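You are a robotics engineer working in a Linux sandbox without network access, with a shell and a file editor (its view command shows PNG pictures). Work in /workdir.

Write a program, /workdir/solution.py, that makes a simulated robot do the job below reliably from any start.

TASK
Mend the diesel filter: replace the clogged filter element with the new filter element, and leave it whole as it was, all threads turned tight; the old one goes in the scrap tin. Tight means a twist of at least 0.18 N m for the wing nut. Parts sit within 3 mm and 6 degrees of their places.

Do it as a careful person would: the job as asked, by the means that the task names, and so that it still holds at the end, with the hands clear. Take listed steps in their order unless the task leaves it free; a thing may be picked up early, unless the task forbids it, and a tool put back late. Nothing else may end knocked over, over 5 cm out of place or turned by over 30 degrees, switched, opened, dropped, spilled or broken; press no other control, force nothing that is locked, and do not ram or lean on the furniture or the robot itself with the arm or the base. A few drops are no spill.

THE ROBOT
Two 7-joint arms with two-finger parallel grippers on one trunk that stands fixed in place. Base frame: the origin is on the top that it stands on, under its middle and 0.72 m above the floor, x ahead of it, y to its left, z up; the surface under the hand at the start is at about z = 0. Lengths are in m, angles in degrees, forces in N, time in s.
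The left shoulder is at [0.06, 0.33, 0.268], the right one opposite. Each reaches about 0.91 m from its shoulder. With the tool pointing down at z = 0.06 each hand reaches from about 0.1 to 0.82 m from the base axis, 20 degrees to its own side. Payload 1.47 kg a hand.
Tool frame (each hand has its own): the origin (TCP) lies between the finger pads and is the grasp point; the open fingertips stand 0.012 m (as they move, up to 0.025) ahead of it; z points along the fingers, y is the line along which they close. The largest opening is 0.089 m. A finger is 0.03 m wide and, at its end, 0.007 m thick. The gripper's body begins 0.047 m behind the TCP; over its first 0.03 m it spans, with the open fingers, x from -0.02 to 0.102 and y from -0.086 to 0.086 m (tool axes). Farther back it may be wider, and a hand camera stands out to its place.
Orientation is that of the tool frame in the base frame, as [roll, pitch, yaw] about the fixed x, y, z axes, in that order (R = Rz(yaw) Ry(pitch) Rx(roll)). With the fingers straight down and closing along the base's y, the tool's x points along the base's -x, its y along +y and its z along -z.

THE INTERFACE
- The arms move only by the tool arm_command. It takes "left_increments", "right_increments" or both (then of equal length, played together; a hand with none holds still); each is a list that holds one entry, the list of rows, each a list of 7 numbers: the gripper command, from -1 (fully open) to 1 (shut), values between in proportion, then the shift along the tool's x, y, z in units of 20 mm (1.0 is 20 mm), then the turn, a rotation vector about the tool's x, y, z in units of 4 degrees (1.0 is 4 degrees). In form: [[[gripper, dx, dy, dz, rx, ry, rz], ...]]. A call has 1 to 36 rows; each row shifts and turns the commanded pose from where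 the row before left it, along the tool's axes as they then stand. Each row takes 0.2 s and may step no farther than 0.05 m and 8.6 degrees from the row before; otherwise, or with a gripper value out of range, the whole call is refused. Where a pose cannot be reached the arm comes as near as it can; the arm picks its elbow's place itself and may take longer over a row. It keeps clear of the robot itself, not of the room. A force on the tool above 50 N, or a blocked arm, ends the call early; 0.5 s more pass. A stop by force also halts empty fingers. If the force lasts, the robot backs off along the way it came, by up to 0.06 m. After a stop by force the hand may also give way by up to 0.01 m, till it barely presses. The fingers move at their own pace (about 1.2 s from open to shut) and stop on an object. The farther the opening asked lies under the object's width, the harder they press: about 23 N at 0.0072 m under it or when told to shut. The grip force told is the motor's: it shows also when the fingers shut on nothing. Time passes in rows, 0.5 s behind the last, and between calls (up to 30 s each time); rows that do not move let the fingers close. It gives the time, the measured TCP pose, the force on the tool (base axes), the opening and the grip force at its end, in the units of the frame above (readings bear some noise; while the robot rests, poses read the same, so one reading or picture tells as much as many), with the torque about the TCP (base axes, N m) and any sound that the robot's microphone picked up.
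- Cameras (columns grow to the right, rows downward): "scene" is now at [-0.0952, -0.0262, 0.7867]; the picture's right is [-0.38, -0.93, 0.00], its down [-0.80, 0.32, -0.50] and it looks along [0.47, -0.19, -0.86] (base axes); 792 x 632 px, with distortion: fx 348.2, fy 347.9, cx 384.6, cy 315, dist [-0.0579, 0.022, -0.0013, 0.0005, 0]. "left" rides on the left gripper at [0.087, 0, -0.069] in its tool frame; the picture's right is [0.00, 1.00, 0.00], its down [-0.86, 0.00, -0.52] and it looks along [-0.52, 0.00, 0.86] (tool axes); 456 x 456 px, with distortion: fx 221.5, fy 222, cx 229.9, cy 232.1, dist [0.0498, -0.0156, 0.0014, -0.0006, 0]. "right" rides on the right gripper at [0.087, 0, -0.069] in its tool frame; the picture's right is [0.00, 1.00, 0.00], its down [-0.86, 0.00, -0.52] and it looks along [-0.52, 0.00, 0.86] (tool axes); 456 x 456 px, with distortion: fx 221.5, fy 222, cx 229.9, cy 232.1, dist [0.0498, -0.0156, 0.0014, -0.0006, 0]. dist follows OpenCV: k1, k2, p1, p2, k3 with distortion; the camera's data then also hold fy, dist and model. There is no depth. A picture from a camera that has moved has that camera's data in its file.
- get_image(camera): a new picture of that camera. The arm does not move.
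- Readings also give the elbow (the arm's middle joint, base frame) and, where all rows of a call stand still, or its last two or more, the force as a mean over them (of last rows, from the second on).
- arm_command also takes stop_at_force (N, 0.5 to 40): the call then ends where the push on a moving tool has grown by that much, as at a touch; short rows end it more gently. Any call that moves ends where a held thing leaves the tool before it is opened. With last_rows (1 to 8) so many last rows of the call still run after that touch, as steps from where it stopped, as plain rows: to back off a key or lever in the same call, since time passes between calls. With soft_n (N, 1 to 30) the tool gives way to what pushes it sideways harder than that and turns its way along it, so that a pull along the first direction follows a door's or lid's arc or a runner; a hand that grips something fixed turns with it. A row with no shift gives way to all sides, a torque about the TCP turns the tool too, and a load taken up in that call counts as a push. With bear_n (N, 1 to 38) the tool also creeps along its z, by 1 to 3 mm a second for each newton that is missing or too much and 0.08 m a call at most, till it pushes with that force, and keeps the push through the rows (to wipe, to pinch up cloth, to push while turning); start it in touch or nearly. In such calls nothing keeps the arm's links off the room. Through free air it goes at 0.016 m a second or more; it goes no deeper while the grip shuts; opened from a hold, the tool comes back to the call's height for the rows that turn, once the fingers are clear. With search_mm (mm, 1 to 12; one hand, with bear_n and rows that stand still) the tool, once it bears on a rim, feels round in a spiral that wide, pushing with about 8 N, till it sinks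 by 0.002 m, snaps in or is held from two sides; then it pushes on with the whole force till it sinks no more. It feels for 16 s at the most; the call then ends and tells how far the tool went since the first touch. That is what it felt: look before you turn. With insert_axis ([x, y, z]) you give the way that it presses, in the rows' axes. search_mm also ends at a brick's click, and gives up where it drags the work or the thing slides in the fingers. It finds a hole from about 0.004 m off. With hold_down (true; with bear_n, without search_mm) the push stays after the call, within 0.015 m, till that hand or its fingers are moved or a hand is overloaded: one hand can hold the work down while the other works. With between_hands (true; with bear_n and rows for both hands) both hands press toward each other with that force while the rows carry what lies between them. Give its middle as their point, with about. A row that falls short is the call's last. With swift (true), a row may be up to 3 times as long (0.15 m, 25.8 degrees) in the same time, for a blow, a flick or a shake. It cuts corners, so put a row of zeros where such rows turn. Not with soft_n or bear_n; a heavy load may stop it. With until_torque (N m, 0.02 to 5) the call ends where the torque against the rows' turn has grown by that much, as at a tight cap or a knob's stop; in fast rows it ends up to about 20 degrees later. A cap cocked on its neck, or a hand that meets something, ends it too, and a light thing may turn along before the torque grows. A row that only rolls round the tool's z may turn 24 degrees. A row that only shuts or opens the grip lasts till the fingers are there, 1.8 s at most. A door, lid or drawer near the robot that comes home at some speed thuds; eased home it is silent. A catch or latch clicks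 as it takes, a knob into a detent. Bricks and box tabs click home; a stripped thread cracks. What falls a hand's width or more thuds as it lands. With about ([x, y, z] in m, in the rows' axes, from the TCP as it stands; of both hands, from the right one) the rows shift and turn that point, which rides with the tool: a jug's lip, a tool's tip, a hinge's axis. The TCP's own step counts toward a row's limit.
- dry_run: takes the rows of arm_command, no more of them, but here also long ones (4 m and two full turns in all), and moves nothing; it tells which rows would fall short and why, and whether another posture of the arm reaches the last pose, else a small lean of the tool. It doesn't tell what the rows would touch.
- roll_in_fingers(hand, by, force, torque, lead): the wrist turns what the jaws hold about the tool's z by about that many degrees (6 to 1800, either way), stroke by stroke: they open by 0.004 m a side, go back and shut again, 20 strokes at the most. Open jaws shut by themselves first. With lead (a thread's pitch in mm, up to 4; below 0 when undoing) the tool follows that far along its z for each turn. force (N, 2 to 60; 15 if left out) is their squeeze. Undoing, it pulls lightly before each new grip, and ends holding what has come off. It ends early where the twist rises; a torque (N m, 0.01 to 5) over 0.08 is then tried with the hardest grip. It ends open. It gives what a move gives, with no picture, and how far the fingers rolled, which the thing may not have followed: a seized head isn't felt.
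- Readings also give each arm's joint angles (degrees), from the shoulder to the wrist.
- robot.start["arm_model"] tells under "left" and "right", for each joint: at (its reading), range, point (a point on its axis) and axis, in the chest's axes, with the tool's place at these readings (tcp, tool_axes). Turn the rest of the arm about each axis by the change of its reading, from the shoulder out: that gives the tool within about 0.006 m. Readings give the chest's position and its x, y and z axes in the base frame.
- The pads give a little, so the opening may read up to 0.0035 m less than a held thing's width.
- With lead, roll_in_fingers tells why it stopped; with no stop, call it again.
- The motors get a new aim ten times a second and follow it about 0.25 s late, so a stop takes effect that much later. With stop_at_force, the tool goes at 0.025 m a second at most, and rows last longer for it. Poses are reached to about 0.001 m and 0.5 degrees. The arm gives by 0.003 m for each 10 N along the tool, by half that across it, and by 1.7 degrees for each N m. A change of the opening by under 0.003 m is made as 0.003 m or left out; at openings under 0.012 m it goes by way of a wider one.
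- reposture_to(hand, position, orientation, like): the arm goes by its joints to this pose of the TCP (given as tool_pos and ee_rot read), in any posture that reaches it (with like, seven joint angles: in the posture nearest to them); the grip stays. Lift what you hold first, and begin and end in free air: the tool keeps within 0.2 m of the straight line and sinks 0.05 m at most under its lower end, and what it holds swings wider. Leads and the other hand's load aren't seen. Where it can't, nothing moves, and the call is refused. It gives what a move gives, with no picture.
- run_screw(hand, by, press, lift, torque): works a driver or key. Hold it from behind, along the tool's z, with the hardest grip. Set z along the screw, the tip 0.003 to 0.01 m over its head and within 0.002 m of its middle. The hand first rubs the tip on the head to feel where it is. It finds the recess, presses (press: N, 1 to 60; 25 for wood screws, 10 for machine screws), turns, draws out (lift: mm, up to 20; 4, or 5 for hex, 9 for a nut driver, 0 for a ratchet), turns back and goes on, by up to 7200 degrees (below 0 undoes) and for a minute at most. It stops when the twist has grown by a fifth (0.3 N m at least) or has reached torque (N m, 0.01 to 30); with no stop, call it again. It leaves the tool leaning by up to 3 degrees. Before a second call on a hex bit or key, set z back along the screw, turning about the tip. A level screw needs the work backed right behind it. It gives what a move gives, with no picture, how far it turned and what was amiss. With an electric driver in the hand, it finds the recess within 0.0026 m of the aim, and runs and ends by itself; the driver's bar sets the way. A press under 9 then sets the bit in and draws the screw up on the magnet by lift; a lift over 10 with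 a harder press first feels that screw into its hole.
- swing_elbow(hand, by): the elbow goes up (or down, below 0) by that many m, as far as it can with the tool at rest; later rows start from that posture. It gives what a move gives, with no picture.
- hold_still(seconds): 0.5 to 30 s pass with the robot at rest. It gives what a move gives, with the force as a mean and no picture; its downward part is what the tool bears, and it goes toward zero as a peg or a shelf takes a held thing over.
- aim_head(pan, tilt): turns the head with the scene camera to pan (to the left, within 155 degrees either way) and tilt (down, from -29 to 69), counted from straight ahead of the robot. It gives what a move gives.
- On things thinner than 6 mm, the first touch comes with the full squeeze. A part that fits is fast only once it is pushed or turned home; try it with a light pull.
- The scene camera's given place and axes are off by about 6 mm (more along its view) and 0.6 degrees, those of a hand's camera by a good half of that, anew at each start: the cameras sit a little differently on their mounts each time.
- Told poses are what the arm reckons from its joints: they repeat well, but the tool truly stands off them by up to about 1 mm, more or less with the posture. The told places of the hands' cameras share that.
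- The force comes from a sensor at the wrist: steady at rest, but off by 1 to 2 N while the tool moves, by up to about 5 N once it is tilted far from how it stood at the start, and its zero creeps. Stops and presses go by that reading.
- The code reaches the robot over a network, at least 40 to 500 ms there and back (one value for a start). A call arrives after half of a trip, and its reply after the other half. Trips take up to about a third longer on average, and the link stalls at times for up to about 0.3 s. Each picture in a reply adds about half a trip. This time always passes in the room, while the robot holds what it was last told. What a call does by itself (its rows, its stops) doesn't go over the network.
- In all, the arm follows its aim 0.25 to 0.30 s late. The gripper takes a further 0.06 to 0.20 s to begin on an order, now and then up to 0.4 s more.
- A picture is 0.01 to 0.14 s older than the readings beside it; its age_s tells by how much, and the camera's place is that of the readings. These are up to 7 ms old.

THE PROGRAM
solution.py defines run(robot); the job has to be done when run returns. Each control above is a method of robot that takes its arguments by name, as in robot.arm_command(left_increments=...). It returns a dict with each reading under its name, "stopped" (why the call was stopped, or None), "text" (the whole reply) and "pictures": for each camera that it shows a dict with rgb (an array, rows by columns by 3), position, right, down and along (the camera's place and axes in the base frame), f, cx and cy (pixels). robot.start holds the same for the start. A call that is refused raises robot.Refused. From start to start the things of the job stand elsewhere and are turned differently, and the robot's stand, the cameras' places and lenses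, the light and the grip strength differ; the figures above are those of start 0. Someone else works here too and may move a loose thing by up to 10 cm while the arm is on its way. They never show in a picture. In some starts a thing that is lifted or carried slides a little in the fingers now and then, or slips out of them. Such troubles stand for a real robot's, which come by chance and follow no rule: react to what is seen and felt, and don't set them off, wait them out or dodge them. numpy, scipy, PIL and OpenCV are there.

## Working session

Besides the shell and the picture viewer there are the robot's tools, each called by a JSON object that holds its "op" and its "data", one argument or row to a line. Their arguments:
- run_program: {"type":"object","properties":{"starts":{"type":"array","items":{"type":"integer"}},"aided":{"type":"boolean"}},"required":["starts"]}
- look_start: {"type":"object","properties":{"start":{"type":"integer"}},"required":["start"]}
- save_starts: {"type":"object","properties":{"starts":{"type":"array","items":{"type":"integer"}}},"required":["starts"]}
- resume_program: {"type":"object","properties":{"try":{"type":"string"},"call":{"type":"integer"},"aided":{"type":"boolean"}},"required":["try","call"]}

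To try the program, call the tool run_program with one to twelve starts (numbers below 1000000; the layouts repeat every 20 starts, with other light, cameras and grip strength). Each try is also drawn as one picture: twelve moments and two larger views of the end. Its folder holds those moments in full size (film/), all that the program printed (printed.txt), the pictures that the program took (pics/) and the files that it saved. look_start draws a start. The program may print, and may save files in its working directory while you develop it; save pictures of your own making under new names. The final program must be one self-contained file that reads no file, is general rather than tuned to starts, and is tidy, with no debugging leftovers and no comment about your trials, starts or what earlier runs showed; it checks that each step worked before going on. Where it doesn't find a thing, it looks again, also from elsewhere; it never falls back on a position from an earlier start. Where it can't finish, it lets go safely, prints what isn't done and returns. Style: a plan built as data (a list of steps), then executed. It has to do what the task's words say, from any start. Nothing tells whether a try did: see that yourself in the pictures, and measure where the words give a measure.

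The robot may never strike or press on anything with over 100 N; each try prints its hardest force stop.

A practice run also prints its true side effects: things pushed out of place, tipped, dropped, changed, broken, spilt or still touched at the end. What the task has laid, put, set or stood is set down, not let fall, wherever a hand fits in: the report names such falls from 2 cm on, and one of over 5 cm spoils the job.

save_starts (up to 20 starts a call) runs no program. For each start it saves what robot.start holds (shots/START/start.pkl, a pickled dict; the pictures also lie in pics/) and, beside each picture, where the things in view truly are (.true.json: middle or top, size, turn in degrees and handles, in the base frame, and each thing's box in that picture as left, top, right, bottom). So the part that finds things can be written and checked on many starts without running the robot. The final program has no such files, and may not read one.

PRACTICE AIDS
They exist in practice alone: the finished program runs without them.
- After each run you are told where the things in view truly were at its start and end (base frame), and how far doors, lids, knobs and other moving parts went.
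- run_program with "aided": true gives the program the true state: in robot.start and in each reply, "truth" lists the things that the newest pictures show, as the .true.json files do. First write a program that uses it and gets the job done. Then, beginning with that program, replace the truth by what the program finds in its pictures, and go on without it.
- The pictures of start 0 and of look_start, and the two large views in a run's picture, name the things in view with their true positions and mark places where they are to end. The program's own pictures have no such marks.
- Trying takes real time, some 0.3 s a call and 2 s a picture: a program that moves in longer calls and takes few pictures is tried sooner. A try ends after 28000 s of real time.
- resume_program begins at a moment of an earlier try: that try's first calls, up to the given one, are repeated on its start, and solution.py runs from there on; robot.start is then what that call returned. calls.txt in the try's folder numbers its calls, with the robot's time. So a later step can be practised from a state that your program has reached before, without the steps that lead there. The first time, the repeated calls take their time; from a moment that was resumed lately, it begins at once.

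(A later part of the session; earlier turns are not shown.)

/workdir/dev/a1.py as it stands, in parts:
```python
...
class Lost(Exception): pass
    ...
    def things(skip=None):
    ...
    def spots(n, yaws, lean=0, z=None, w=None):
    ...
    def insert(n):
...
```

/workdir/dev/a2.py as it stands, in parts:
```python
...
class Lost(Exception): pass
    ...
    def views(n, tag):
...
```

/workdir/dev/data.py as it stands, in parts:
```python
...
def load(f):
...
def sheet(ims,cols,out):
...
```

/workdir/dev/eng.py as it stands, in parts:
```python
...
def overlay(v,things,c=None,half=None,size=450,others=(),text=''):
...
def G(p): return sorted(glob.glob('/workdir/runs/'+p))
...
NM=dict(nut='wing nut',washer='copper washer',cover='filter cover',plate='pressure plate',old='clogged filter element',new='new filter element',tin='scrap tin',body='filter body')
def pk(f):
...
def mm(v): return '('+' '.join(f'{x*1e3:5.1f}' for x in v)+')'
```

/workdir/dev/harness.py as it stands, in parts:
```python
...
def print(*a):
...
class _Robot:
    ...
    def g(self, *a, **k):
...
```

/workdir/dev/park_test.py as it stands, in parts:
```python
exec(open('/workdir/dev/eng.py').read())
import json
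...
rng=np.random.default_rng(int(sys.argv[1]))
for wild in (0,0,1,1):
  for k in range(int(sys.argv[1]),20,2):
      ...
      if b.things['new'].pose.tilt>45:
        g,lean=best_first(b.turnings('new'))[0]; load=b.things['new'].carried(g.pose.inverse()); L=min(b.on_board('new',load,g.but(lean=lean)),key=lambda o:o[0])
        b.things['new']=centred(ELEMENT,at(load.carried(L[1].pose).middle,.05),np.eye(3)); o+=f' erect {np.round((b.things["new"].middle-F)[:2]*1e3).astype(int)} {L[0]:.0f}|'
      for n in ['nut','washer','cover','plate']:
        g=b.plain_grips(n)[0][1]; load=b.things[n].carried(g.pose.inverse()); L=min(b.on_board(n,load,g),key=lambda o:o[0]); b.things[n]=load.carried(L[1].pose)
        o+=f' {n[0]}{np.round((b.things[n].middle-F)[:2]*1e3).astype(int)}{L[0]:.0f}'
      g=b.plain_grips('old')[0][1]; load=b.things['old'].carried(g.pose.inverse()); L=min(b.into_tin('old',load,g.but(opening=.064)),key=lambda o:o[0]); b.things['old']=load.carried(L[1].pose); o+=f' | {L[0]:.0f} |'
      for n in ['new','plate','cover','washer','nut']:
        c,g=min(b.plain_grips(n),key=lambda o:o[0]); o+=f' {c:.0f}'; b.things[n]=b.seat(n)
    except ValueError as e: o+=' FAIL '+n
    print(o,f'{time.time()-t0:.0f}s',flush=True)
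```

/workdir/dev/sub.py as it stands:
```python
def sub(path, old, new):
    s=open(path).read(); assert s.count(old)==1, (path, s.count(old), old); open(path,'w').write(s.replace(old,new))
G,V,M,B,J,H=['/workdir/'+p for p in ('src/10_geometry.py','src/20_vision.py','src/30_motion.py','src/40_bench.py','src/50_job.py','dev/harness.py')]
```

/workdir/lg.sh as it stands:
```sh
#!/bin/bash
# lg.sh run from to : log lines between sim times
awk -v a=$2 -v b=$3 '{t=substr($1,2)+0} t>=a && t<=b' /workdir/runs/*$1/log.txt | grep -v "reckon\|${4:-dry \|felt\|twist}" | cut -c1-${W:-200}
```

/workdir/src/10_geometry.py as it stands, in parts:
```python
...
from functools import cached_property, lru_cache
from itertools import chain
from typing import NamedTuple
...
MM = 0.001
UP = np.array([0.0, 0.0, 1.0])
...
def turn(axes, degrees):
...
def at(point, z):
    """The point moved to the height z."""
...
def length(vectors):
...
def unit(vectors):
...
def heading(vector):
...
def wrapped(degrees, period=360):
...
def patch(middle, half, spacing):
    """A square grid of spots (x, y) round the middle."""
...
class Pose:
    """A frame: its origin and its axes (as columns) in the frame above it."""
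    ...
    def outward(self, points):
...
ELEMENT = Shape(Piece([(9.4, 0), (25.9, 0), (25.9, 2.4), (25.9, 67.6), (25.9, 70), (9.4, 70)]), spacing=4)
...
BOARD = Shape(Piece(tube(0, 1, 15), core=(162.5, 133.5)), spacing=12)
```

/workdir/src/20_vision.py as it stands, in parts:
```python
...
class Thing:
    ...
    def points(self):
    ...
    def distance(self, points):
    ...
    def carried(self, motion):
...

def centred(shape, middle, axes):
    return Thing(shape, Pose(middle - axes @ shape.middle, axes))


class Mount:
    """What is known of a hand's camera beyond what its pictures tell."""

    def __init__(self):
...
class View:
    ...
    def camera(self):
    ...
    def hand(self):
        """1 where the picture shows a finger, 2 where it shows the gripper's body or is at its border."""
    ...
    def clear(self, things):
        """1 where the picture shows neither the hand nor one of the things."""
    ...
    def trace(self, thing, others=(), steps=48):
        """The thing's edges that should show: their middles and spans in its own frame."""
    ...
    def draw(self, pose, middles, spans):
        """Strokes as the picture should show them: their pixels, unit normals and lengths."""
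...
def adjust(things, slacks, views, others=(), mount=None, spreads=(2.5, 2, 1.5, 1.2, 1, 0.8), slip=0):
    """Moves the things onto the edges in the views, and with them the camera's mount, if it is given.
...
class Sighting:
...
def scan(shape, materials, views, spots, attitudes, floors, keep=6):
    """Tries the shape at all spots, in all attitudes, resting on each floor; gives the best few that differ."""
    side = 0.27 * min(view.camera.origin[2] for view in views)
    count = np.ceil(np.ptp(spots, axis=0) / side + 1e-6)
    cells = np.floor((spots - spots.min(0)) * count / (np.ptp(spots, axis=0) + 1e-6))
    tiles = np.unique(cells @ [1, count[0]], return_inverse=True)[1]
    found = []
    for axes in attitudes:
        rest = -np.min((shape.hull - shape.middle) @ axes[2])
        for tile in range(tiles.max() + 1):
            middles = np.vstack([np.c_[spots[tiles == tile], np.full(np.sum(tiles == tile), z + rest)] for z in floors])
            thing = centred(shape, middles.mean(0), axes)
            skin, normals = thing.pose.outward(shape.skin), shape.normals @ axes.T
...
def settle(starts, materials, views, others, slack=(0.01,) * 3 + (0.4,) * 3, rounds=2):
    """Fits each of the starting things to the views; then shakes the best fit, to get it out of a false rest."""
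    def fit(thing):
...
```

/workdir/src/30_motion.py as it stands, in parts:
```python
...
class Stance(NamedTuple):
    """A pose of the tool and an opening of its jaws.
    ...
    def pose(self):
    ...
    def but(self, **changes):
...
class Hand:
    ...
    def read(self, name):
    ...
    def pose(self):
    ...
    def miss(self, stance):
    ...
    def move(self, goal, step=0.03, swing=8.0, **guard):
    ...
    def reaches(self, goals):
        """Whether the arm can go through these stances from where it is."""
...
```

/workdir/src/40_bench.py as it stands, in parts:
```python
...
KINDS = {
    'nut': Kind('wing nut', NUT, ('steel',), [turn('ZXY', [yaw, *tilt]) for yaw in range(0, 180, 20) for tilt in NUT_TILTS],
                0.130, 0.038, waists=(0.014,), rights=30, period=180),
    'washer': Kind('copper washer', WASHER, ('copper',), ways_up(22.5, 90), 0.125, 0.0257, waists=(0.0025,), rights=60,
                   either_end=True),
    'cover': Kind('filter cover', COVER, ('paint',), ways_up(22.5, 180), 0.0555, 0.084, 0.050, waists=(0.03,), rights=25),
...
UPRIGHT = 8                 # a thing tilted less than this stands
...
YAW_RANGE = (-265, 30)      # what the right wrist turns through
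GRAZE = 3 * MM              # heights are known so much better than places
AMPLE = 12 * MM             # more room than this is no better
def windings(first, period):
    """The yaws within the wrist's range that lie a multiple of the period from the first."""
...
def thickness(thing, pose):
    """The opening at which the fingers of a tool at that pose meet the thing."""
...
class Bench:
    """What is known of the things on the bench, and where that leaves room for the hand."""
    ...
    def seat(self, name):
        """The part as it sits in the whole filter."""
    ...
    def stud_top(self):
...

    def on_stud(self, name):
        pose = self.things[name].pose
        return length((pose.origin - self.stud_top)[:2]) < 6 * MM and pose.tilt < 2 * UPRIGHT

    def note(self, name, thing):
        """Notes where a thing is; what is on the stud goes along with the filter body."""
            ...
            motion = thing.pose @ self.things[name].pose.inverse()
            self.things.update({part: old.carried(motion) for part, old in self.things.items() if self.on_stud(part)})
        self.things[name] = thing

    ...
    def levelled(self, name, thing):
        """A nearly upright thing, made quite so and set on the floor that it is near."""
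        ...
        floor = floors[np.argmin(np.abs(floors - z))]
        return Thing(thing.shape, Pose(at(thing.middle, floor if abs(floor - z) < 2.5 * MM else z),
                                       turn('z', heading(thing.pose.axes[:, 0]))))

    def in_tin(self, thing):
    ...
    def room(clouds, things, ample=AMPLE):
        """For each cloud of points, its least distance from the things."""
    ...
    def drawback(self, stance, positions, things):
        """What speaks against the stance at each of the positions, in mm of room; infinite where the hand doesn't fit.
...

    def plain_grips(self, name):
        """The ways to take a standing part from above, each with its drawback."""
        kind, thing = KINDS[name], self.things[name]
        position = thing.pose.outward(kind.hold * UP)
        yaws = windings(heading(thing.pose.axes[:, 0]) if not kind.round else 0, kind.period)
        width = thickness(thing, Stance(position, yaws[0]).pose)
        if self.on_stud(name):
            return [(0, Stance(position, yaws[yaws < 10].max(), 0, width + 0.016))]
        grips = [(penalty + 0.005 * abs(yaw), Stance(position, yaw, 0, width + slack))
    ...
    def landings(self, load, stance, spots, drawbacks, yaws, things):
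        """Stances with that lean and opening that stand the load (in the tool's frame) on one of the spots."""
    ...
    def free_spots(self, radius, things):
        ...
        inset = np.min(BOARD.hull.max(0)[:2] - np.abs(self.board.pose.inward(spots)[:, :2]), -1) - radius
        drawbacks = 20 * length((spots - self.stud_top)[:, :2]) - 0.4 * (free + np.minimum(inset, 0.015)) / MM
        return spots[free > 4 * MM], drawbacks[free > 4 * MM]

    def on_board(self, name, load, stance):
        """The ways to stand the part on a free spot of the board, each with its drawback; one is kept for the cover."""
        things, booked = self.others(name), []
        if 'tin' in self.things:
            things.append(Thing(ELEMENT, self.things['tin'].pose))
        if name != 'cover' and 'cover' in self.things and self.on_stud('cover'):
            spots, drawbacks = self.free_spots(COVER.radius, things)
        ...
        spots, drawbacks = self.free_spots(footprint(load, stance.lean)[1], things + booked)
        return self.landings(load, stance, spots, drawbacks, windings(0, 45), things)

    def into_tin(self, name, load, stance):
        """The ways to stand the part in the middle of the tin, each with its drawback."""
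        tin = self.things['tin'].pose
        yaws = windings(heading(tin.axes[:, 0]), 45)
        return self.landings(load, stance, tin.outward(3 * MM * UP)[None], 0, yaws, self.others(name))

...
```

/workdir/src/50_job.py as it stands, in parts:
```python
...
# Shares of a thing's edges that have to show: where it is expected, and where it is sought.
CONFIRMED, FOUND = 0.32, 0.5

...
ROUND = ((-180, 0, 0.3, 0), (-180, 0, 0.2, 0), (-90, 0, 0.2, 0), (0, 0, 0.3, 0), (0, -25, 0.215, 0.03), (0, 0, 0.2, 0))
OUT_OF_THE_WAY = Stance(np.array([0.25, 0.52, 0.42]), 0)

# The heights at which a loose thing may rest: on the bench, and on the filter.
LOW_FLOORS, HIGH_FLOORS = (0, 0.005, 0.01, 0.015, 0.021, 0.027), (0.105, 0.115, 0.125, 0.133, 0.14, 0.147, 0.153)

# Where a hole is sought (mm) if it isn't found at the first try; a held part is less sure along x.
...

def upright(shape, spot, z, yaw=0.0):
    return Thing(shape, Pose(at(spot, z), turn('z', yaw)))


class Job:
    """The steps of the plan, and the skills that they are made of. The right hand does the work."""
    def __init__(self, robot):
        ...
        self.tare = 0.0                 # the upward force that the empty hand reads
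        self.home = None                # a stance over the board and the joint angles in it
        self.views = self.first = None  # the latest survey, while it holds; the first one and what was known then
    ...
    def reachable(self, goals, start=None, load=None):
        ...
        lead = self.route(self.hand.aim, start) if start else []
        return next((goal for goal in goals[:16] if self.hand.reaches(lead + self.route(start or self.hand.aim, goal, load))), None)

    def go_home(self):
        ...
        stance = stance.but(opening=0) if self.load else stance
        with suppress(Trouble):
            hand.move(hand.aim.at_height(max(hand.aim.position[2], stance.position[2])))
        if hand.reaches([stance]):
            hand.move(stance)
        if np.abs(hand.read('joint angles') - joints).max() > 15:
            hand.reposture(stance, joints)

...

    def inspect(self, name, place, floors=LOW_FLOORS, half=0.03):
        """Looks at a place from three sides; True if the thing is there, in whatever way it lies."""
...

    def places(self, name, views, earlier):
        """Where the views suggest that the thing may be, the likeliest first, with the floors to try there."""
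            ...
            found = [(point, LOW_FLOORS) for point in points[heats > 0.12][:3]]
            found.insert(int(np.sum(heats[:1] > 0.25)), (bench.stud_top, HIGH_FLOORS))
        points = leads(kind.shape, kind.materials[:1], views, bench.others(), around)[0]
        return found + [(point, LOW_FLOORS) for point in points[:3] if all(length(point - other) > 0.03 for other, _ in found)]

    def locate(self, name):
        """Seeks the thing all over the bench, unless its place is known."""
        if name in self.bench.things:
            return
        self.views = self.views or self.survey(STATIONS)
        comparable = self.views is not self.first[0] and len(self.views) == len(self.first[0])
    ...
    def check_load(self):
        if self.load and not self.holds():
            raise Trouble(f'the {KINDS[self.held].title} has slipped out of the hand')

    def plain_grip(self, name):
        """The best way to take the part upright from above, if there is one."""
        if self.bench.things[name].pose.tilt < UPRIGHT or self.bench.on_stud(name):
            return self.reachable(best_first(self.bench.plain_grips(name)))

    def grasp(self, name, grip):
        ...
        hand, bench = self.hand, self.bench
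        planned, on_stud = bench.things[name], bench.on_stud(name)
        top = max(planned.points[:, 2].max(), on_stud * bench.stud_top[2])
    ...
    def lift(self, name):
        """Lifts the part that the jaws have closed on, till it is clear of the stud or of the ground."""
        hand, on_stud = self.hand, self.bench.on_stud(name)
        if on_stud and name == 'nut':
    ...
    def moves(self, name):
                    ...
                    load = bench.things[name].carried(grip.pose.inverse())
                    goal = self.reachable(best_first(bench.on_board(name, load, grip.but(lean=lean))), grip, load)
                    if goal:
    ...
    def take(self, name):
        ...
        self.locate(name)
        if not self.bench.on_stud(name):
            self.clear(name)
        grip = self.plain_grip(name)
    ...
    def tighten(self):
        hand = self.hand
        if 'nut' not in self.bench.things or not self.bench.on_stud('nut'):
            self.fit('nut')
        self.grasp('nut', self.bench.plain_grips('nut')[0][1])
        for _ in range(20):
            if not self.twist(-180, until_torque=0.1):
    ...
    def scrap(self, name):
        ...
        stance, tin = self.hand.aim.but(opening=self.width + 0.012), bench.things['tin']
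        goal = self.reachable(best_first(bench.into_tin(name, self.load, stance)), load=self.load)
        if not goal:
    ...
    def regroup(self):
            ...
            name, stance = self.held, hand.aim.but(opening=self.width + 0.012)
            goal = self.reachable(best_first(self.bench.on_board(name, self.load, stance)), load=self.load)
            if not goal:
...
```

```bash
cd /workdir && cat > dev/insp_stats.py <<'E'
exec(open('/workdir/dev/eng.py').read())
import re
from multiprocessing import Pool
jobs=[]
for lg in G('01[56]_*/log.txt'):
    seen=set()
    for l in open(lg):
        m=re.search(r'inspect p(\d+) (\w+) \(([-\d. ]+)\) (\w+) e=([\d.]+)',l)
        if m and int(m[1]) not in seen and float(m[5])>=0.44:
            seen.add(int(m[1])); jobs.append((lg[:-8],int(m[1]),m[4],np.array(m[3].split(),float)/1e3))
def one(j):
    run,n,name,place=j; views=[pk(glob.glob(f'{run}/{k:03d}_*.pk')[0]) for k in (n-2,n-1,n)]
    v=views[-1]; b=Bench(); b.things=v.things; b.board=Thing(BOARD,Pose(*v.d['board'])); kind=KINDS[name]
    others=b.others(name)+[w.load.carried(w.tool) for w in views if w.load]
    floors=HIGH_FLOORS if place[2]>.15 else LOW_FLOORS
    starts=scan(kind.shape,kind.materials,views,patch(place,.03,.0025),kind.attitudes,floors)
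    if kind.seat and length((place-b.stud_top)[:2])<.03:
        starts+=scan(kind.shape,kind.materials,views,patch(b.stud_top,MM,MM),[np.eye(3)] if kind.round else KINDS['body'].attitudes,b.seat(name).pose.origin[2]+np.arange(0,.009,.002),1)
    s=settle(starts,kind.materials,views,others); t=s.thing
    inside=t.pose.outward(kind.shape.skin-1.5*MM*kind.shape.normals); sunk=np.mean(b.room(inside[:,None],others)<0)
    tr=v.d['all'].get(NM[name]); err=length(t.middle-tr['centre']) if tr else -1
    full=sum(w.draw(t.pose,*w.trace(t,[]))[2].sum() for w in views)
    return f"{name:6s} {'OK ' if err<.005 else 'BAD'} e={s.edges:.2f} c={s.colour:5.2f} x={s.extent:4.0f} vis={s.extent/max(full,1):.2f} sunk={sunk:.2f} low={t.points[:,2].min()*1e3:.0f} tilt={t.pose.tilt:.0f} {run[-3:]}/{n}"
print(len(jobs))
with Pool(os.cpu_count()) as p: R=p.map(one,jobs,1)
open('/workdir/dev/insp_stats.txt','w').write('\n'.join(sorted(R))+'\n')
E
nproc; time python3 dev/insp_stats.py; grep BAD dev/insp_stats.txt | awk '{split($3,a,"="); if(a[2]>0.45) print}' | head -50; python3 - <<'E'
import re,collections,numpy as np
D=collections.defaultdict(list)
for l in open('/workdir/dev/insp_stats.txt'):
    if ' OK ' in l: D[l.split()[0]].append([float(x) for x in re.findall(r'= *([-\d.]+)',l)])
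for k,v in D.items(): v=np.array(v); print(k,len(v),'min',v.min(0),'max',v.max(0), 'e sorted',np.sort(v[:,0])[:5])
E
```

```text
2
220
Still running in the background as job /tmp/bash_jobs.1000/b4edef874fd9 (pid 5641).
```

```bash
cd /workdir && python3 - <<'E'
exec(open('dev/sub.py').read())
# --- bench: grips for any standing thing; landings that can be taken again; reach penalty
sub(B,'''    def plain_grips(self, name):
        """The ways to take a standing part from above, each with its drawback."""
        kind, thing = KINDS[name], self.things[name]
        position = thing.pose.outward(kind.hold * UP)
        yaws = windings(heading(thing.pose.axes[:, 0]) if not kind.round else 0, kind.period)
        width = thickness(thing, Stance(position, yaws[0]).pose)
        if self.on_stud(name):
''','''    def plain_grips(self, name, thing):
        """The ways to take the part from above where it stands as that thing, each with its drawback."""
        kind = KINDS[name]
        position = thing.pose.outward(kind.hold * UP)
        yaws = windings(heading(thing.pose.axes[:, 0]) if not kind.round else 0, kind.period)
        width = thickness(thing, Stance(position, yaws[0]).pose)
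        if self.on_stud(thing):
''')
sub(B,'''    def on_stud(self, name):
        pose = self.things[name].pose
        return length((pose.origin - self.stud_top)[:2]) < 6 * MM and pose.tilt < 2 * UPRIGHT
''','''    def on_stud(self, thing):
        return length((thing.pose.origin - self.stud_top)[:2]) < 6 * MM and thing.pose.tilt < 2 * UPRIGHT

    def threaded(self, name):
        """Whether the part is known to be on the stud."""
        return name in self.things and self.on_stud(self.things[name])
''')
sub(B,"for part, old in self.things.items() if self.on_stud(part)})","for part, old in self.things.items() if self.on_stud(old)})")
sub(B,'''        drawbacks = 20 * length((spots - self.stud_top)[:, :2]) - 0.4 * (free + np.minimum(inset, 0.015)) / MM
''','''        stretch = np.maximum(length(spots[:, :2] - SHOULDER) - EASY_REACH, 0)
        drawbacks = 20 * length((spots - self.stud_top)[:, :2]) + 0.4 * (stretch - free - np.minimum(inset, 0.015)) / MM
''')
sub(B,'''        """The ways to stand the part on a free spot of the board, each with its drawback; one is kept for the cover."""
''','''        """The ways to stand the part on a free spot of the board, the best first; one spot is kept for the cover."""
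        def handy(goal):
            landed = load.carried(goal.pose)
            standing = upright(load.shape, landed.middle, BOARD.height, heading(landed.pose.axes[:, 0]))
            return any(cost < -3 for cost, _ in self.plain_grips(name, standing))

''')
sub(B,"if name != 'cover' and 'cover' in self.things and self.on_stud('cover'):","if name != 'cover' and self.threaded('cover'):")
sub(B,'''        return self.landings(load, stance, spots, drawbacks, windings(0, 45), things)
''','''        goals = best_first(self.landings(load, stance, spots, drawbacks, windings(0, 45), things))
        return chain(filter(handy, goals), goals)
''')
sub(B,'''in the middle of the tin, each with its drawback."""''','''in the middle of the tin, the best first."""''')
sub(B,"return self.landings(load, stance, tin.outward(3 * MM * UP)[None], 0, yaws, self.others(name))","return best_first(self.landings(load, stance, tin.outward(3 * MM * UP)[None], 0, yaws, self.others(name)))")
sub(B,'''GRAZE = 3 * MM ''','''SHOULDER = (0.06, -0.33)    # the right one
EASY_REACH = 0.63           # how far from there the hand still has some play
GRAZE = 3 * MM ''')
sub(J,'''def upright(shape, spot, z, yaw=0.0):
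    return Thing(shape, Pose(at(spot, z), turn('z', yaw)))


''','')
sub(V,'''def centred(shape, middle, axes):
    return Thing(shape, Pose(middle - axes @ shape.middle, axes))
''','''def centred(shape, middle, axes):
    return Thing(shape, Pose(middle - axes @ shape.middle, axes))


def upright(shape, spot, z, yaw=0.0):
    return Thing(shape, Pose(at(spot, z), turn('z', yaw)))
''')
sub(B,'''        return Thing(thing.shape, Pose(at(thing.middle, floor if abs(floor - z) < 2.5 * MM else z),
                                       turn('z', heading(thing.pose.axes[:, 0]))))
''','''        return upright(thing.shape, thing.middle, floor if abs(floor - z) < 2.5 * MM else z, heading(thing.pose.axes[:, 0]))
''')
sub(G,"from itertools import chain","from itertools import chain, islice, product")
# --- job
sub(J,"for goal in goals[:16] if","for goal in islice(goals, 16) if")
sub(J,'''        if hand.reaches([stance]):
            hand.move(stance)
        if np.abs(hand.read('joint angles') - joints).max() > 15:
''','''        with suppress(Trouble):
            if hand.reaches([stance]):
                hand.move(stance)
        if np.abs(hand.read('joint angles') - joints).max() > 15 or hand.miss(stance) > 8 * MM:
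''')
sub(J,'''        if self.bench.things[name].pose.tilt < UPRIGHT or self.bench.on_stud(name):
            return self.reachable(best_first(self.bench.plain_grips(name)))
''','''        thing = self.bench.things[name]
        if thing.pose.tilt < UPRIGHT or self.bench.on_stud(thing):
            return self.reachable(best_first(self.bench.plain_grips(name, thing)))
''')
sub(J,"planned, on_stud = bench.things[name], bench.on_stud(name)","planned, on_stud = bench.things[name], bench.threaded(name)")
sub(J,"hand, on_stud = self.hand, self.bench.on_stud(name)","hand, on_stud = self.hand, self.bench.threaded(name)")
sub(J,"goal = self.reachable(best_first(bench.on_board(name, load, grip.but(lean=lean))), grip, load)","goal = self.reachable(bench.on_board(name, load, grip.but(lean=lean)), grip, load)")
sub(J,"        if not self.bench.on_stud(name):\n            self.clear(name)","        if not self.bench.threaded(name):\n            self.clear(name)")
sub(J,'''        if 'nut' not in self.bench.things or not self.bench.on_stud('nut'):
            self.fit('nut')
        self.grasp('nut', self.bench.plain_grips('nut')[0][1])
''','''        if not self.bench.threaded('nut'):
            self.fit('nut')
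        self.grasp('nut', *best_first(self.bench.plain_grips('nut', self.bench.things['nut'])))
''')
sub(J,"self.reachable(best_first(bench.into_tin(name, self.load, stance)), load=self.load)","self.reachable(bench.into_tin(name, self.load, stance), load=self.load)")
sub(J,"self.reachable(best_first(self.bench.on_board(name, self.load, stance)), load=self.load)","self.reachable(self.bench.on_board(name, self.load, stance), load=self.load)")
E
grep -n "on_stud(" src/*.py
```

```text
src/40_bench.py:100:    def on_stud(self, thing):
src/40_bench.py:105:        return name in self.things and self.on_stud(self.things[name])
src/40_bench.py:111:            self.things.update({part: old.carried(motion) for part, old in self.things.items() if self.on_stud(old)})
src/40_bench.py:158:        if self.on_stud(thing):
src/50_job.py:232:        if thing.pose.tilt < UPRIGHT or self.bench.on_stud(thing):
```

```bash
cat /tmp/bash_jobs.1000/b4edef874fd9/stdout | cut -c1-200
```

```text
2
220
new    BAD e=0.47 c= 0.07 x= 873 vis=0.76 sunk=0.28 low=11 tilt=72 122/64
new    BAD e=0.48 c= 0.55 x= 978 vis=0.80 sunk=0.20 low=18 tilt=20 137/176
new    BAD e=0.49 c= 0.14 x= 508 vis=0.49 sunk=0.24 low=-6 tilt=95 134/61
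new    BAD e=0.49 c= 0.14 x= 539 vis=0.52 sunk=0.26 low=-5 tilt=95 134/115
new    BAD e=0.49 c= 0.15 x= 525 vis=0.50 sunk=0.25 low=-6 tilt=95 134/134
new    BAD e=0.55 c= 0.16 x= 521 vis=0.50 sunk=0.29 low=-1 tilt=81 122/47
new    BAD e=0.55 c= 0.17 x= 540 vis=0.53 sunk=0.30 low=0 tilt=81 122/54
new    BAD e=0.74 c=-0.27 x=1458 vis=0.99 sunk=1.00 low=18 tilt=0 134/128
new    BAD e=0.74 c=-0.27 x=1461 vis=0.98 sunk=1.00 low=19 tilt=0 134/109
new    BAD e=0.74 c=-0.28 x=1471 vis=1.00 sunk=1.00 low=19 tilt=0 134/144
new    BAD e=0.74 c=-0.28 x=1473 vis=0.99 sunk=1.00 low=19 tilt=0 134/93
new    BAD e=0.74 c=-0.30 x=1388 vis=1.00 sunk=1.00 low=19 tilt=0 134/80
new    BAD e=0.75 c=-0.27 x=1464 vis=0.99 sunk=1.00 low=18 tilt=0 134/74
new    BAD e=0.75 c=-0.28 x=1434 vis=0.97 sunk=1.00 low=19 tilt=0 134/55
new    BAD e=0.79 c=-0.36 x=1333 vis=0.90 sunk=1.00 low=20 tilt=0 122/44
new    BAD e=0.79 c=-0.36 x=1341 vis=0.90 sunk=1.00 low=20 tilt=0 122/67
new    BAD e=0.80 c=-0.36 x=1389 vis=0.96 sunk=1.00 low=21 tilt=0 137/104
new    BAD e=0.81 c=-0.36 x=1387 vis=0.96 sunk=1.00 low=20 tilt=0 137/150
new    BAD e=0.81 c=-0.38 x=1386 vis=0.96 sunk=1.00 low=20 tilt=0 137/167
new    BAD e=0.81 c=-0.38 x=1386 vis=0.96 sunk=1.00 low=20 tilt=0 137/52
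new    BAD e=0.81 c=-0.39 x=1386 vis=0.96 sunk=1.00 low=20 tilt=0 137/127
new    BAD e=0.82 c=-0.27 x=1406 vis=0.97 sunk=1.00 low=21 tilt=0 112/40
new    BAD e=0.82 c=-0.28 x=1360 vis=0.98 sunk=1.00 low=20 tilt=0 137/84
new    BAD e=0.82 c=-0.29 x=1255 vis=0.91 sunk=1.00 low=20 tilt=0 137/156
new    BAD e=0.82 c=-0.30 x=1271 vis=0.92 sunk=1.00 low=20 tilt=0 137/110
new    BAD e=0.82 c=-0.38 x=1490 vis=0.99 sunk=1.00 low=20 tilt=0 137/81
new    BAD e=0.83 c=-0.28 x=1241 vis=0.90 sunk=1.00 low=20 tilt=0 137/133
new    BAD e=0.83 c=-0.29 x=1276 vis=0.92 sunk=1.00 low=20 tilt=0 137/173
new    BAD e=0.83 c=-0.29 x=1290 vis=0.94 sunk=1.00 low=20 tilt=0 137/58
nut    BAD e=0.48 c=-0.29 x=  78 vis=0.08 sunk=0.23 low=105 tilt=77 120/24
nut    BAD e=0.70 c=-0.26 x= 108 vis=0.13 sunk=0.40 low=101 tilt=91 122/112
old    BAD e=0.48 c=-0.24 x= 442 vis=0.41 sunk=0.09 low=-13 tilt=79 124/202
tin    BAD e=0.46 c= 0.29 x=3064 vis=1.00 sunk=0.00 low=-8 tilt=4 105/27
cover 17 min [5.600e-01 4.100e-01 2.145e+03 9.800e-01 0.000e+00 1.100e+01 0.000e+00] max [7.100e-01 8.200e-01 2.688e+03 1.000e+00 0.000e+00 7.100e+01 9.700e+01] e sorted [0.56 0.58 0.6  0.62 0.64]
new 39 min [ 5.500e-01 -2.300e-01  1.133e+03  1.000e+00  0.000e+00 -4.000e+00
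  0.000e+00] max [8.300e-01 7.300e-01 1.525e+03 1.000e+00 0.000e+00 1.700e+01 9.200e+01] e sorted [0.55 0.57 0.57 0.58 0.6 ]
nut 12 min [ 6.20e-01 -6.00e-01  7.49e+02  1.00e+00  0.00e+00  1.50e+01  1.00e+00] max [ 7.300e-01 -7.000e-02  1.132e+03  1.000e+00  0.000e+00  1.540e+02
  3.000e+00] e sorted [0.62 0.66 0.69 0.69 0.69]
old 50 min [4.90e-01 4.40e-01 7.55e+02 9.40e-01 0.00e+00 7.00e+00 0.00e+00] max [8.700e-01 8.400e-01 1.532e+03 1.000e+00 4.000e-02 2.100e+01 9.200e+01] e sorted [0.49 0.51 0.54 0.55 0.59]
plate 3 min [7.70e-01 3.40e-01 8.95e+02 1.00e+00 0.00e+00 1.50e+01 1.00e+00] max [7.90e-01 7.80e-01 9.31e+02 1.00e+00 0.00e+00 1.50e+01 3.00e+00] e sorted [0.77 0.78 0.79]
tin 56 min [ 6.50e-01 -5.00e-01  2.35e+03  9.00e-01  0.00e+00 -1.00e+00  0.00e+00] max [7.9e-01 3.8e-01 3.1e+03 1.0e+00 0.0e+00 1.6e+01 1.2e+01] e sorted [0.65 0.67 0.68 0.68 0.69]
washer 4 min [  0.77   0.66 511.     0.91   0.    13.     1.  ] max [  0.84   0.93 603.     1.     0.   139.     7.  ] e sorted [0.77 0.79 0.84 0.84]
```

```bash
cd /workdir && python3 - <<'E'
exec(open('dev/sub.py').read())
s=open(J).read()
a=s.index("    def inspect(self, name, place"); b=s.index("    def places(self")
s=s[:a]+'''    def look_round(self, place, z):
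        """Views of a place from three sides and as nearly above it as the arm gets; none if it is too far out."""
        hand, away = self.hand, heading(self.bench.stud_top - place)
        inward = unit(at(self.home[0].position - place, 0))
        yaws = sorted(windings(0, 45), key=lambda yaw: abs(wrapped(yaw - away)) + 0.1 * abs(yaw - hand.aim.yaw))
        for back, yaw in product((0, 0.06, 0.12), yaws):
            stances = [Stance(at(place, z) + back * inward + turn('z', yaw) @ side, yaw) for side in SIDES]
            way = [corner for leg in zip([hand.aim, *stances], stances) for corner in self.route(*leg, self.load)]
            if back * inward @ turn('z', yaw)[:, 0] < 0.03 and hand.reaches(way):
                return [self.look_from(stance) for stance in stances]
        return []

    def inspect(self, name, place, floors=LOW_FLOORS, half=0.03):
        """Takes a close look at a place; True if the thing is there, in whatever way it lies."""
        bench, kind = self.bench, KINDS[name]
        far_out = np.clip(bench.board.distance(at(place, 0.007)) - 0.1, 0, 0.11)
        hang = self.load.points[:, 2].max() if self.load else 0
        views = self.look_round(place, 0.2 + max(0.4 * max(floors), half - 0.03, far_out, hang))
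        if not views:
            return False
        others = self.in_the_way(name, views)
        starts = scan(kind.shape, kind.materials, views, patch(place, half, 0.0025), kind.attitudes, floors)
        if kind.seat and length((place - bench.stud_top)[:2]) < half:
            ways = [np.eye(3)] if kind.round else KINDS['body'].attitudes
            heights = bench.seat(name).pose.origin[2] + np.arange(0, 0.009, 0.002)
            starts += scan(kind.shape, kind.materials, views, patch(bench.stud_top, MM, MM), ways, heights, 1)
        sighting = settle(starts, kind.materials, views, others)
        thing = sighting.thing
        inside = thing.pose.outward(kind.shape.skin - 1.5 * MM * kind.shape.normals)
        sunk = np.mean(bench.room(inside[:, None], others) < 0)
        if sighting.edges < FOUND or sighting.colour < -0.7 or sighting.extent < 200 or sunk > 0.12:
            return False
        if kind.either_end and thing.pose.tilt > 90:
            thing = centred(kind.shape, thing.middle, thing.pose.axes @ turn('x', 180))
        if thing.pose.tilt < (UPRIGHT if name != 'tin' else 3):
            thing = adjust([bench.levelled(name, thing)], [LEVEL], views, others)[0]
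        bench.note(name, thing)
        return True

'''+s[b:]
open(J,'w').write(s)
sub(J,"CONFIRMED, FOUND = 0.32, 0.5","CONFIRMED, FOUND = 0.32, 0.48")
sub(J,'''OUT_OF_THE_WAY =''','''SIDES = ((-0.03, 0.07, 0), (0.06, 0, 0), (-0.03, -0.07, 0))      # the views round any other place
OUT_OF_THE_WAY =''')
sub(J,"(0.105, 0.115, 0.125, 0.133, 0.14, 0.147, 0.153)","np.arange(0.056, 0.155, 0.007)")
sub(J,"(bench.stud_top, HIGH_FLOORS))","(bench.stud_top, HIGH_FLOORS, 0.045))")
E
cat > dev/rim_test.py <<'E'
exec(open('/workdir/dev/eng.py').read())
for run,n,name in (('016_start134',58,'new'),('016_start137',55,'new'),('016_start120',24,'nut'),('016_start122',112,'nut')):
    views=[pk(G(f'{run}/{k:03d}_*.pk')[0]) for k in (n-2,n-1,n)]; v=views[-1]; b=Bench(); b.things=v.things; kind=KINDS[name]; t0=time.time()
    st=scan(kind.shape,kind.materials,views,patch(b.stud_top,.045,.0025),kind.attitudes,HIGH_FLOORS); t1=time.time()
    s=settle(st,kind.materials,views,b.others(name)); print(run,s.edges,s.colour,s.extent,mm(s.thing.middle),s.thing.pose.tilt,v.d['all'][NM[name]]['centre'],t1-t0,time.time()-t1)
E
python3 dev/rim_test.py
```

```text
016_start134 0.32399680055715463 0.10201245353833334 1335.3424318748735 (357.7  92.1  98.3) 35.10783643937938 [0.38, 0.093, 0.112] 8.684839725494385 4.100528001785278
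016_start137 0.3654857129847816 -0.09411790857619852 1507.1008310220402 (344.5 141.1 109.9) 5.082931196877748 [0.38, 0.148, 0.112] 7.240446090698242 3.7152695655822754
016_start120 0.26466017180602824 0.04214138792746741 708.7427802262848 (266.6 -46.1  73.4) 117.85665878928143 [0.367, 0.002, 0.027] 9.849687099456787 4.657052516937256
016_start122 0.20508807743916027 0.18453393157863293 777.1380481002461 (317.1  77.7  76.0) 31.226610682364722 [0.426, 0.054, 0.027] 8.306719064712524 4.205296277999878
```

```bash
cd /workdir && cat > dev/t.py <<'E'
exec(open('/workdir/dev/eng.py').read())
ims=[]
for run,n,name in (('016_start134',58,'new'),('016_start137',55,'new')):
    views=[pk(G(f'{run}/{k:03d}_*.pk')[0]) for k in (n-2,n-1,n)]; v=views[-1]; b=Bench(); b.things=v.things; kind=KINDS[name]
    t=centred(ELEMENT,np.array(v.d['all'][NM[name]]['centre']),np.eye(3)); s=settle([t],kind.materials,views,b.others(name)); print(s.edges,s.colour,s.extent,mm(s.thing.middle), v.d['all'][NM[name]], [w.true.keys() for w in views])
    ims+=[overlay(w,[s.thing],half=.11,size=400) for w in views]
sheet(ims,3,'/workdir/pics/rim.png')
E
python3 dev/t.py | cut -c1-400
```

```text
0.7520263915913332 0.23637048429162605 1321.375368241053 (379.1  93.4 112.5) {'name': 'new filter element', 'centre': [0.38, 0.093, 0.112], 'size': [0.052, 0.052, 0.07], 'yaw': 41.0, 'tilt': 180, 'foot_top_z': [0.077, 0.147]} [dict_keys(['nut', 'washer', 'cover', 'plate', 'old', 'new', 'tin', 'body']), dict_keys(['nut', 'washer', 'cover', 'plate', 'old', 'new', 'tin', 'body']), dict_keys(['nut', '
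0.7956792344679032 0.11402462635254651 1268.0736461696424 (379.8 148.4 112.8) {'name': 'new filter element', 'centre': [0.38, 0.148, 0.112], 'size': [0.052, 0.052, 0.07], 'yaw': 74.0, 'tilt': 180, 'foot_top_z': [0.077, 0.147]} [dict_keys(['nut', 'washer', 'cover', 'plate', 'old', 'new', 'tin', 'body']), dict_keys(['nut', 'washer', 'cover', 'plate', 'old', 'new', 'tin', 'body']), dict_keys(['nut', 
```

View /workdir/pics/rim.png

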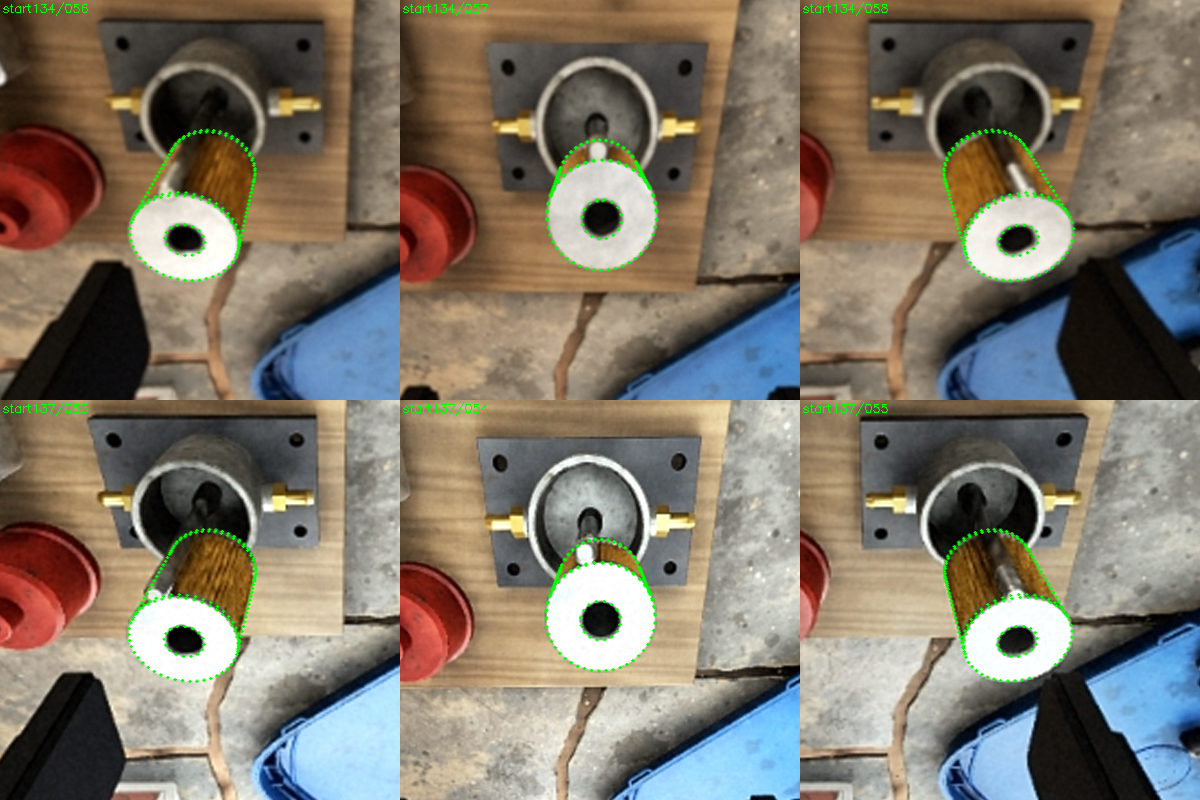

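```bash
cd /workdir && python3 - <<'E'
exec(open('dev/sub.py').read())
sub(V,'''    side = 0.27 * min(view.camera.origin[2] for view in views)
    count = np.ceil(np.ptp(spots, axis=0) / side + 1e-6)
    cells = np.floor((spots - spots.min(0)) * count / (np.ptp(spots, axis=0) + 1e-6))
    tiles = np.unique(cells @ [1, count[0]], return_inverse=True)[1]
    found = []
    for axes in attitudes:
        rest = -np.min((shape.hull - shape.middle) @ axes[2])
        for tile in range(tiles.max() + 1):
            middles = np.vstack([np.c_[spots[tiles == tile], np.full(np.sum(tiles == tile), z + rest)] for z in floors])
''','''    feet = np.vstack([np.c_[spots, np.full(len(spots), z)] for z in floors])
    sides = np.array([0.27, 0.27, 0.14]) * (min(view.camera.origin[2] for view in views) - max(floors))
    span = np.ptp(feet, axis=0) + 1e-6
    tiles = np.floor((feet - feet.min(0)) * np.ceil(span / sides) / span) @ [1, 100, 10000]    # one drawing serves each
    found = []
    for axes in attitudes:
        rest = -np.min((shape.hull - shape.middle) @ axes[2])
        for tile in np.unique(tiles):
            middles = feet[tiles == tile] + rest * UP
''')
sub(J,'''# The heights at which a loose thing may rest: on the bench, and on the filter.
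LOW_FLOORS, HIGH_FLOORS = (0, 0.005, 0.01, 0.015, 0.021, 0.027), np.arange(0.056, 0.155, 0.007)
''','''# The heights at which a loose thing may rest: on the bench, and, counted from its seat, on the filter.
LOW_FLOORS, PERCHES = (0, 0.005, 0.01, 0.015, 0.021, 0.027), np.arange(-0.021, 0.05, 0.007)
''')
sub(J,'''            found.insert(int(np.sum(heats[:1] > 0.25)), (bench.stud_top, HIGH_FLOORS, 0.045))
''','''            perches = bench.seat(name).pose.origin[2] + PERCHES
            found.insert(int(np.sum(heats[:1] > 0.25)), (bench.stud_top, perches[perches < bench.stud_top[2] + 0.003], 0.04))
''')
sub(J,"for other, _ in found)]","for other, *_ in found)]")
sub(J,"0.2 + max(0.4 * max(floors), half - 0.03, far_out, hang))","0.2 + max(0.4 * max(floors), half - 0.03, far_out, hang))")
E
cat > dev/rim_test.py <<'E'
exec(open('/workdir/dev/eng.py').read())
for run,n,name in (('016_start134',58,'new'),('016_start137',55,'new'),('016_start120',24,'nut'),('016_start122',112,'nut')):
    views=[pk(G(f'{run}/{k:03d}_*.pk')[0]) for k in (n-2,n-1,n)]; v=views[-1]; b=Bench(); b.things=v.things; kind=KINDS[name]; t0=time.time()
    P=b.seat(name).pose.origin[2]+PERCHES
    st=scan(kind.shape,kind.materials,views,patch(b.stud_top,.04,.0025),kind.attitudes,P[P<.156]); t1=time.time()
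    s=settle(st,kind.materials,views,b.others(name)); print(run,s.edges,s.colour,s.extent,mm(s.thing.middle),s.thing.pose.tilt,v.d['all'][NM[name]]['centre'],t1-t0,time.time()-t1, [mm(t.middle) for t in st])
E
python3 dev/rim_test.py
```

```text
016_start134 0.7513717879240785 0.23640537427475408 1321.469436368465 (379.1  93.4 112.6) 0.368565308143886 [0.38, 0.093, 0.112] 12.160123348236084 4.63071608543396 ['(376.8  93.8 119.0)', '(374.3 101.3 111.3)', '(354.3  93.8  77.4)', '(356.8  93.8  83.5)', '(376.8  86.3 111.3)', '(354.3  93.8 106.5)']
016_start137 0.7951893704653192 0.11725574660818704 1268.0196531307063 (379.8 148.4 112.8) 0.1566009429850297 [0.38, 0.148, 0.112] 11.3973867893219 7.769979953765869 ['(381.5 147.0 112.1)', '(374.0 142.0 118.4)', '(354.0 142.0  47.0)', '(356.5 147.0  85.6)', '(336.5 137.0  55.4)', '(369.0 147.0 104.4)']
016_start120 0.2966363100367514 -0.3066576479888353 427.3278457177124 (305.5 -15.4 133.9) 90.67601530004502 [0.367, 0.002, 0.027] 12.595318078994751 7.671625375747681 ['(275.1 -11.4 134.4)', '(285.1  -6.4 145.9)', '(277.6  -3.9 134.4)', '(280.1  -6.4 134.4)', '(277.6 -16.4 134.4)', '(302.6 -16.4 141.4)']
016_start122 0.5366817497471023 -0.28947536945343016 121.82783534574999 (352.2  20.8 115.8) 87.31808217960891 [0.426, 0.054, 0.027] 8.976239681243896 7.406612157821655 ['(330.2  43.3 148.5)', '(335.2  43.3 146.0)', '(345.2  55.8 141.5)', '(327.7  48.3 134.5)', '(342.7  25.8 131.7)', '(352.7  48.3 141.5)']
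```

```bash
cd /workdir && python3 - <<'E'
exec(open('dev/sub.py').read())
sub(J,'''        self.home = None                # a stance''','''        self.lost = {}                  # for a part that has slipped, where the hand was then
        self.home = None                # a stance''')
sub(J,'''        if name in self.bench.things:
            return
        self.views = self.views or''','''        if name in self.bench.things or name in self.lost and self.inspect(name, self.lost.pop(name)):
            return
        self.views = self.views or''')
sub(J,'''        if self.load and not self.holds():
            self.held = self.load = None
        if not self.load and''','''        if self.load and not self.holds():
            self.lost[self.held], self.held, self.load = hand.pose.origin, None, None
        if not self.load and''')
E
sed -i 's/b.plain_grips(n)/b.plain_grips(n,b.things[n])/g; s/b.plain_grips(.old.)/b.plain_grips("old",b.things["old"])/' dev/park_test.py
python3 - <<'E'
s=open('/workdir/dev/park_test.py').read()
s=s.replace("L=min(b.on_board('new',load,g.but(lean=lean)),key=lambda o:o[0])","L=(0,next(b.on_board('new',load,g.but(lean=lean))))").replace("L=min(b.on_board(n,load,g),key=lambda o:o[0])","L=(0,next(b.on_board(n,load,g)))").replace("L=min(b.into_tin('old',load,g.but(opening=.064)),key=lambda o:o[0])","L=(0,b.into_tin('old',load,g.but(opening=.064))[0])").replace("except ValueError as e","except (ValueError,StopIteration,IndexError) as e").replace("{L[0]:.0f}","").replace("for wild in (0,0,1,1)","for wild in (0,1)")
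open('/workdir/dev/park_test.py','w').write(s)
E
(python3 dev/park_test.py 0 > /tmp/p0 & python3 dev/park_test.py 1 > /tmp/p1; wait); cat /tmp/p0 /tmp/p1 | tr -s ' ' | cut -c1-130; W=200 ./lg.sh 016_start139 0 3000 "felt\|twist\|dry" | grep -B8 -A6 "did not get round" | cut -c1-180
```

```text
0: n[96 14] w[-94 -2] c[ 56 -124] p[-98 -69] | | -12 -12 -12 -12 -11 2s
2: n[97 14] w[-93 -2] c[ 68 -136] p[-85 52] | | -11 -12 -12 -12 -11 2s
4: erect [ 94 -92] | n[-97 3] w[-106 -62] c[ 80 -184] p[98 -8] | | -12 -11 -12 -11 -12 2s
6: erect [ 96 -33] | n[97 51] w[-93 -1] c[ 44 -147] p[-97 -68] | | -12 -11 -12 -12 -11 2s
8: n[-97 13] w[93 34] c[ 55 -186] p[-99 -70] | | -12 -12 -12 -11 -12 1s
10: n[-97 14] w[93 35] c[ -81 -124] p[ 98 -69] | | -10 -11 -12 -11 -12 1s
12: n[-98 2] w[92 35] c[ 66 -124] p[-101 -69] | | -12 -12 -12 -11 -12 1s
14: erect [-96 -82] | n[-97 14] w[93 34] c[ 67 -136] p[ 97 -33] | | -12 -11 -12 -11 -12 2s
16: erect [ 94 -81] | n[-97 14] w[94 35] c[ 30 -160] p[-99 -69] | | -12 -12 -12 -11 -12 2s
18: n[ 96 -92] w[-94 -1] c[ 7 -147] p[ 99 -32] | | -12 -11 -12 -12 -11 1s
0w: n[-96 4] w[94 24] c[ -6 -122] p[ 98 -68] | | -12 -11 -12 -11 -12 2s
2w: n[-95 13] w[-105 -64] c[93 21] p[ 99 -70] | | -12 -11 -11 -7 -12 2s
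4w: erect [-97 13] | n[ 94 -21] w[ -26 -209] c[ -70 -136] p[ 96 -81] | | -12 -10 -12 -12 -11 2s
6w: erect [ 97 -47] | n[98 37] w[-92 -3] c[ -66 -137] p[-84 51] | | -12 -12 -12 -12 -11 2s
8w: n[98 3] w[-92 -2] c[ 33 -136] p[100 -69] | | -12 -11 -12 -12 -11 1s
10w: n[98 2] w[-93 -2] c[ -42 -148] p[-97 -69] | | -12 -12 -12 -12 -11 1s
12w: n[-97 13] w[-95 -64] c[ 79 -186] p[97 2] | | -12 -11 -12 -12 -12 1s
14w: erect [-96 -23] | n[95 13] w[-107 58] c[ 79 -137] p[ 97 -58] | | -12 -9 -12 -11 -11 2s
16w: erect [ 95 -33] | n[-96 3] w[-106 -62] c[ 80 -135] p[98 53] | | -12 -11 -12 -11 -12 2s
18w: n[-95 15] w[ 95 -209] c[ 94 -50] p[-97 -44] | | -12 -12 -12 -12 -12 1s
1: erect [ 83 -115] | n[96 3] w[-94 -1] c[ -18 -147] p[-98 -68] | | -12 -12 -12 -12 -11 3s
3: erect [ 95 -82] | n[96 13] w[-94 -3] c[ 43 -174] p[-98 -70] | | -12 -12 -12 -12 -11 2s
5: n[97 3] w[-93 -1] c[ -5 -147] p[ 87 -202] | | -12 -12 -12 -12 -11 1s
7: n[-97 3] w[94 23] c[ 18 -135] p[ 98 -68] | | -12 -11 -12 -11 -12 1s
9: n[96 15] w[-94 -1] c[ 31 -184] p[-98 -69] | | -12 -12 -12 -12 -11 2s
11: n[-96 15] w[-106 -50] c[93 23] p[ 98 -81] | | -12 -12 -11 -11 -12 1s
13: n[-97 14] w[93 35] c[ 42 -185] p[-99 -69] | | -12 -12 -12 -11 -12 2s
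15: n[ 95 -104] w[-95 -1] c[ 6 -147] p[-99 -68] | | -12 -12 -12 -12 -11 2s
17: erect [ 95 -34] | n[-96 14] w[-106 -51] c[ 68 -136] p[98 52] | | -12 -11 -12 -11 -12 2s
19: n[-97 14] w[93 35] c[ 42 -136] p[ 97 -33] | | -12 -11 -12 -11 -12 1s
1w: erect [ 95 -93] | n[96 14] w[-94 -2] c[ 93 -197] p[-86 52] | | -12 -12 -12 -12 -11 2s
3w: erect [-97 -81] | n[-98 2] w[92 -2] c[ 66 -136] p[-88 52] | | -12 -10 -12 -11 -12 2s
5w: n[-96 5] w[94 25] c[ -80 -121] p[ 86 -30] | | -12 -9 -12 -11 -12 1s
7w: n[96 13] w[-94 -3] c[ -80 -112] p[-86 51] | | -12 -12 -12 -12 -11 2s
9w: n[-96 14] w[94 35] c[ 80 -112] p[ 98 -21] | | -12 -11 -12 -11 -12 1s
11w: n[97 14] w[-93 -2] c[ -5 -124] p[-98 -82] | | -12 -12 -12 -12 -11 1s
13w: n[-96 3] w[94 24] c[ 92 -196] p[ 98 -68] | | -12 -11 -12 -11 -12 1s
15w: n[97 4] w[-93 0] c[ -30 -183] p[-85 54] | | -12 -12 -12 -12 -11 1s
17w: erect [ 96 -93] | n[97 2] w[-93 -2] c[ 94 -197] p[-97 -69] | | -12 -12 -12 -12 -11 2s
19w: n[ -96 -104] w[-94 -1] c[ 80 -99] p[98 4] | | -12 -11 -12 -12 -12 1s
[384]   regrouped; truth {'old': ([0.227, 0.063, 0.04], 90), 'tin': ([0.227, -0.076, 0.033], 0)}
[397]   places tin ['(225.0 -79.3)', '(295.0 70.7)', '(225.0 -94.3)'] [0.227, -0.076, 0.033]
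[412]   inspect p38 True (225.0 -79.3 32.5) tin e=0.71 c=0.20 x=2951 at (227.4 -76.8 32.8) tilt 1 | true d=(0.4 -0.8 -0.2) tilt 0
[412]   places old ['(228.0 60.0)', '(299.4 90.2)', '(300.0 -50.0)', '(324.0 -156.0)'] [0.227, 0.063, 0.04]
[432]   inspect p41 True (228.0 60.0 39.5) old e=0.54 c=0.67 x=1088 at (227.4 62.7 38.7) tilt 91 | true d=(0.4 -0.3 -1.3) tilt 90
[432]  grasp old (223.4 41.1 48.1) y-100 l0 w68
[445]   sighted p42 True old e=0.49 c=0.87 x=695 at (227.2 62.4 38.8) tilt 89 | true d=(0.2 -0.6 -1.2) tilt 90
[450]   sighted p43 False old e=0.31 c=0.81 x=842 at (227.0 62.5 38.8) tilt 89 | true d=(-0.0 -0.5 -1.2) tilt 90
[450] Trouble: the fingers did not get round the clogged filter element
[458]   REPOSTURE [-16.  -24.5  56.6 107.9  20.4  86.5 -53.1]
[460]   regrouped; truth {'old': ([0.227, 0.063, 0.04], 90)}
[472]   inspect p46 True (227.5 -76.6 32.6) tin e=0.72 c=0.09 x=2954 at (227.2 -76.6 33.3) tilt 0 | true d=(0.2 -0.6 0.3) tilt 0
[490]   places old ['(228.0 60.0)', '(299.4 90.2)', '(300.0 -50.0)', '(378.0 -70.0)', '(326.0 -156.0)'] [0.227, 0.063, 0.04]
[506]   inspect p53 True (228.0 60.0 39.5) old e=0.55 c=0.69 x=1095 at (227.3 62.2 39.0) tilt 92 | true d=(0.3 -0.8 -1.0) tilt 90
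[506]  grasp old (223.3 40.6 48.9) y-101 l0 w68
```

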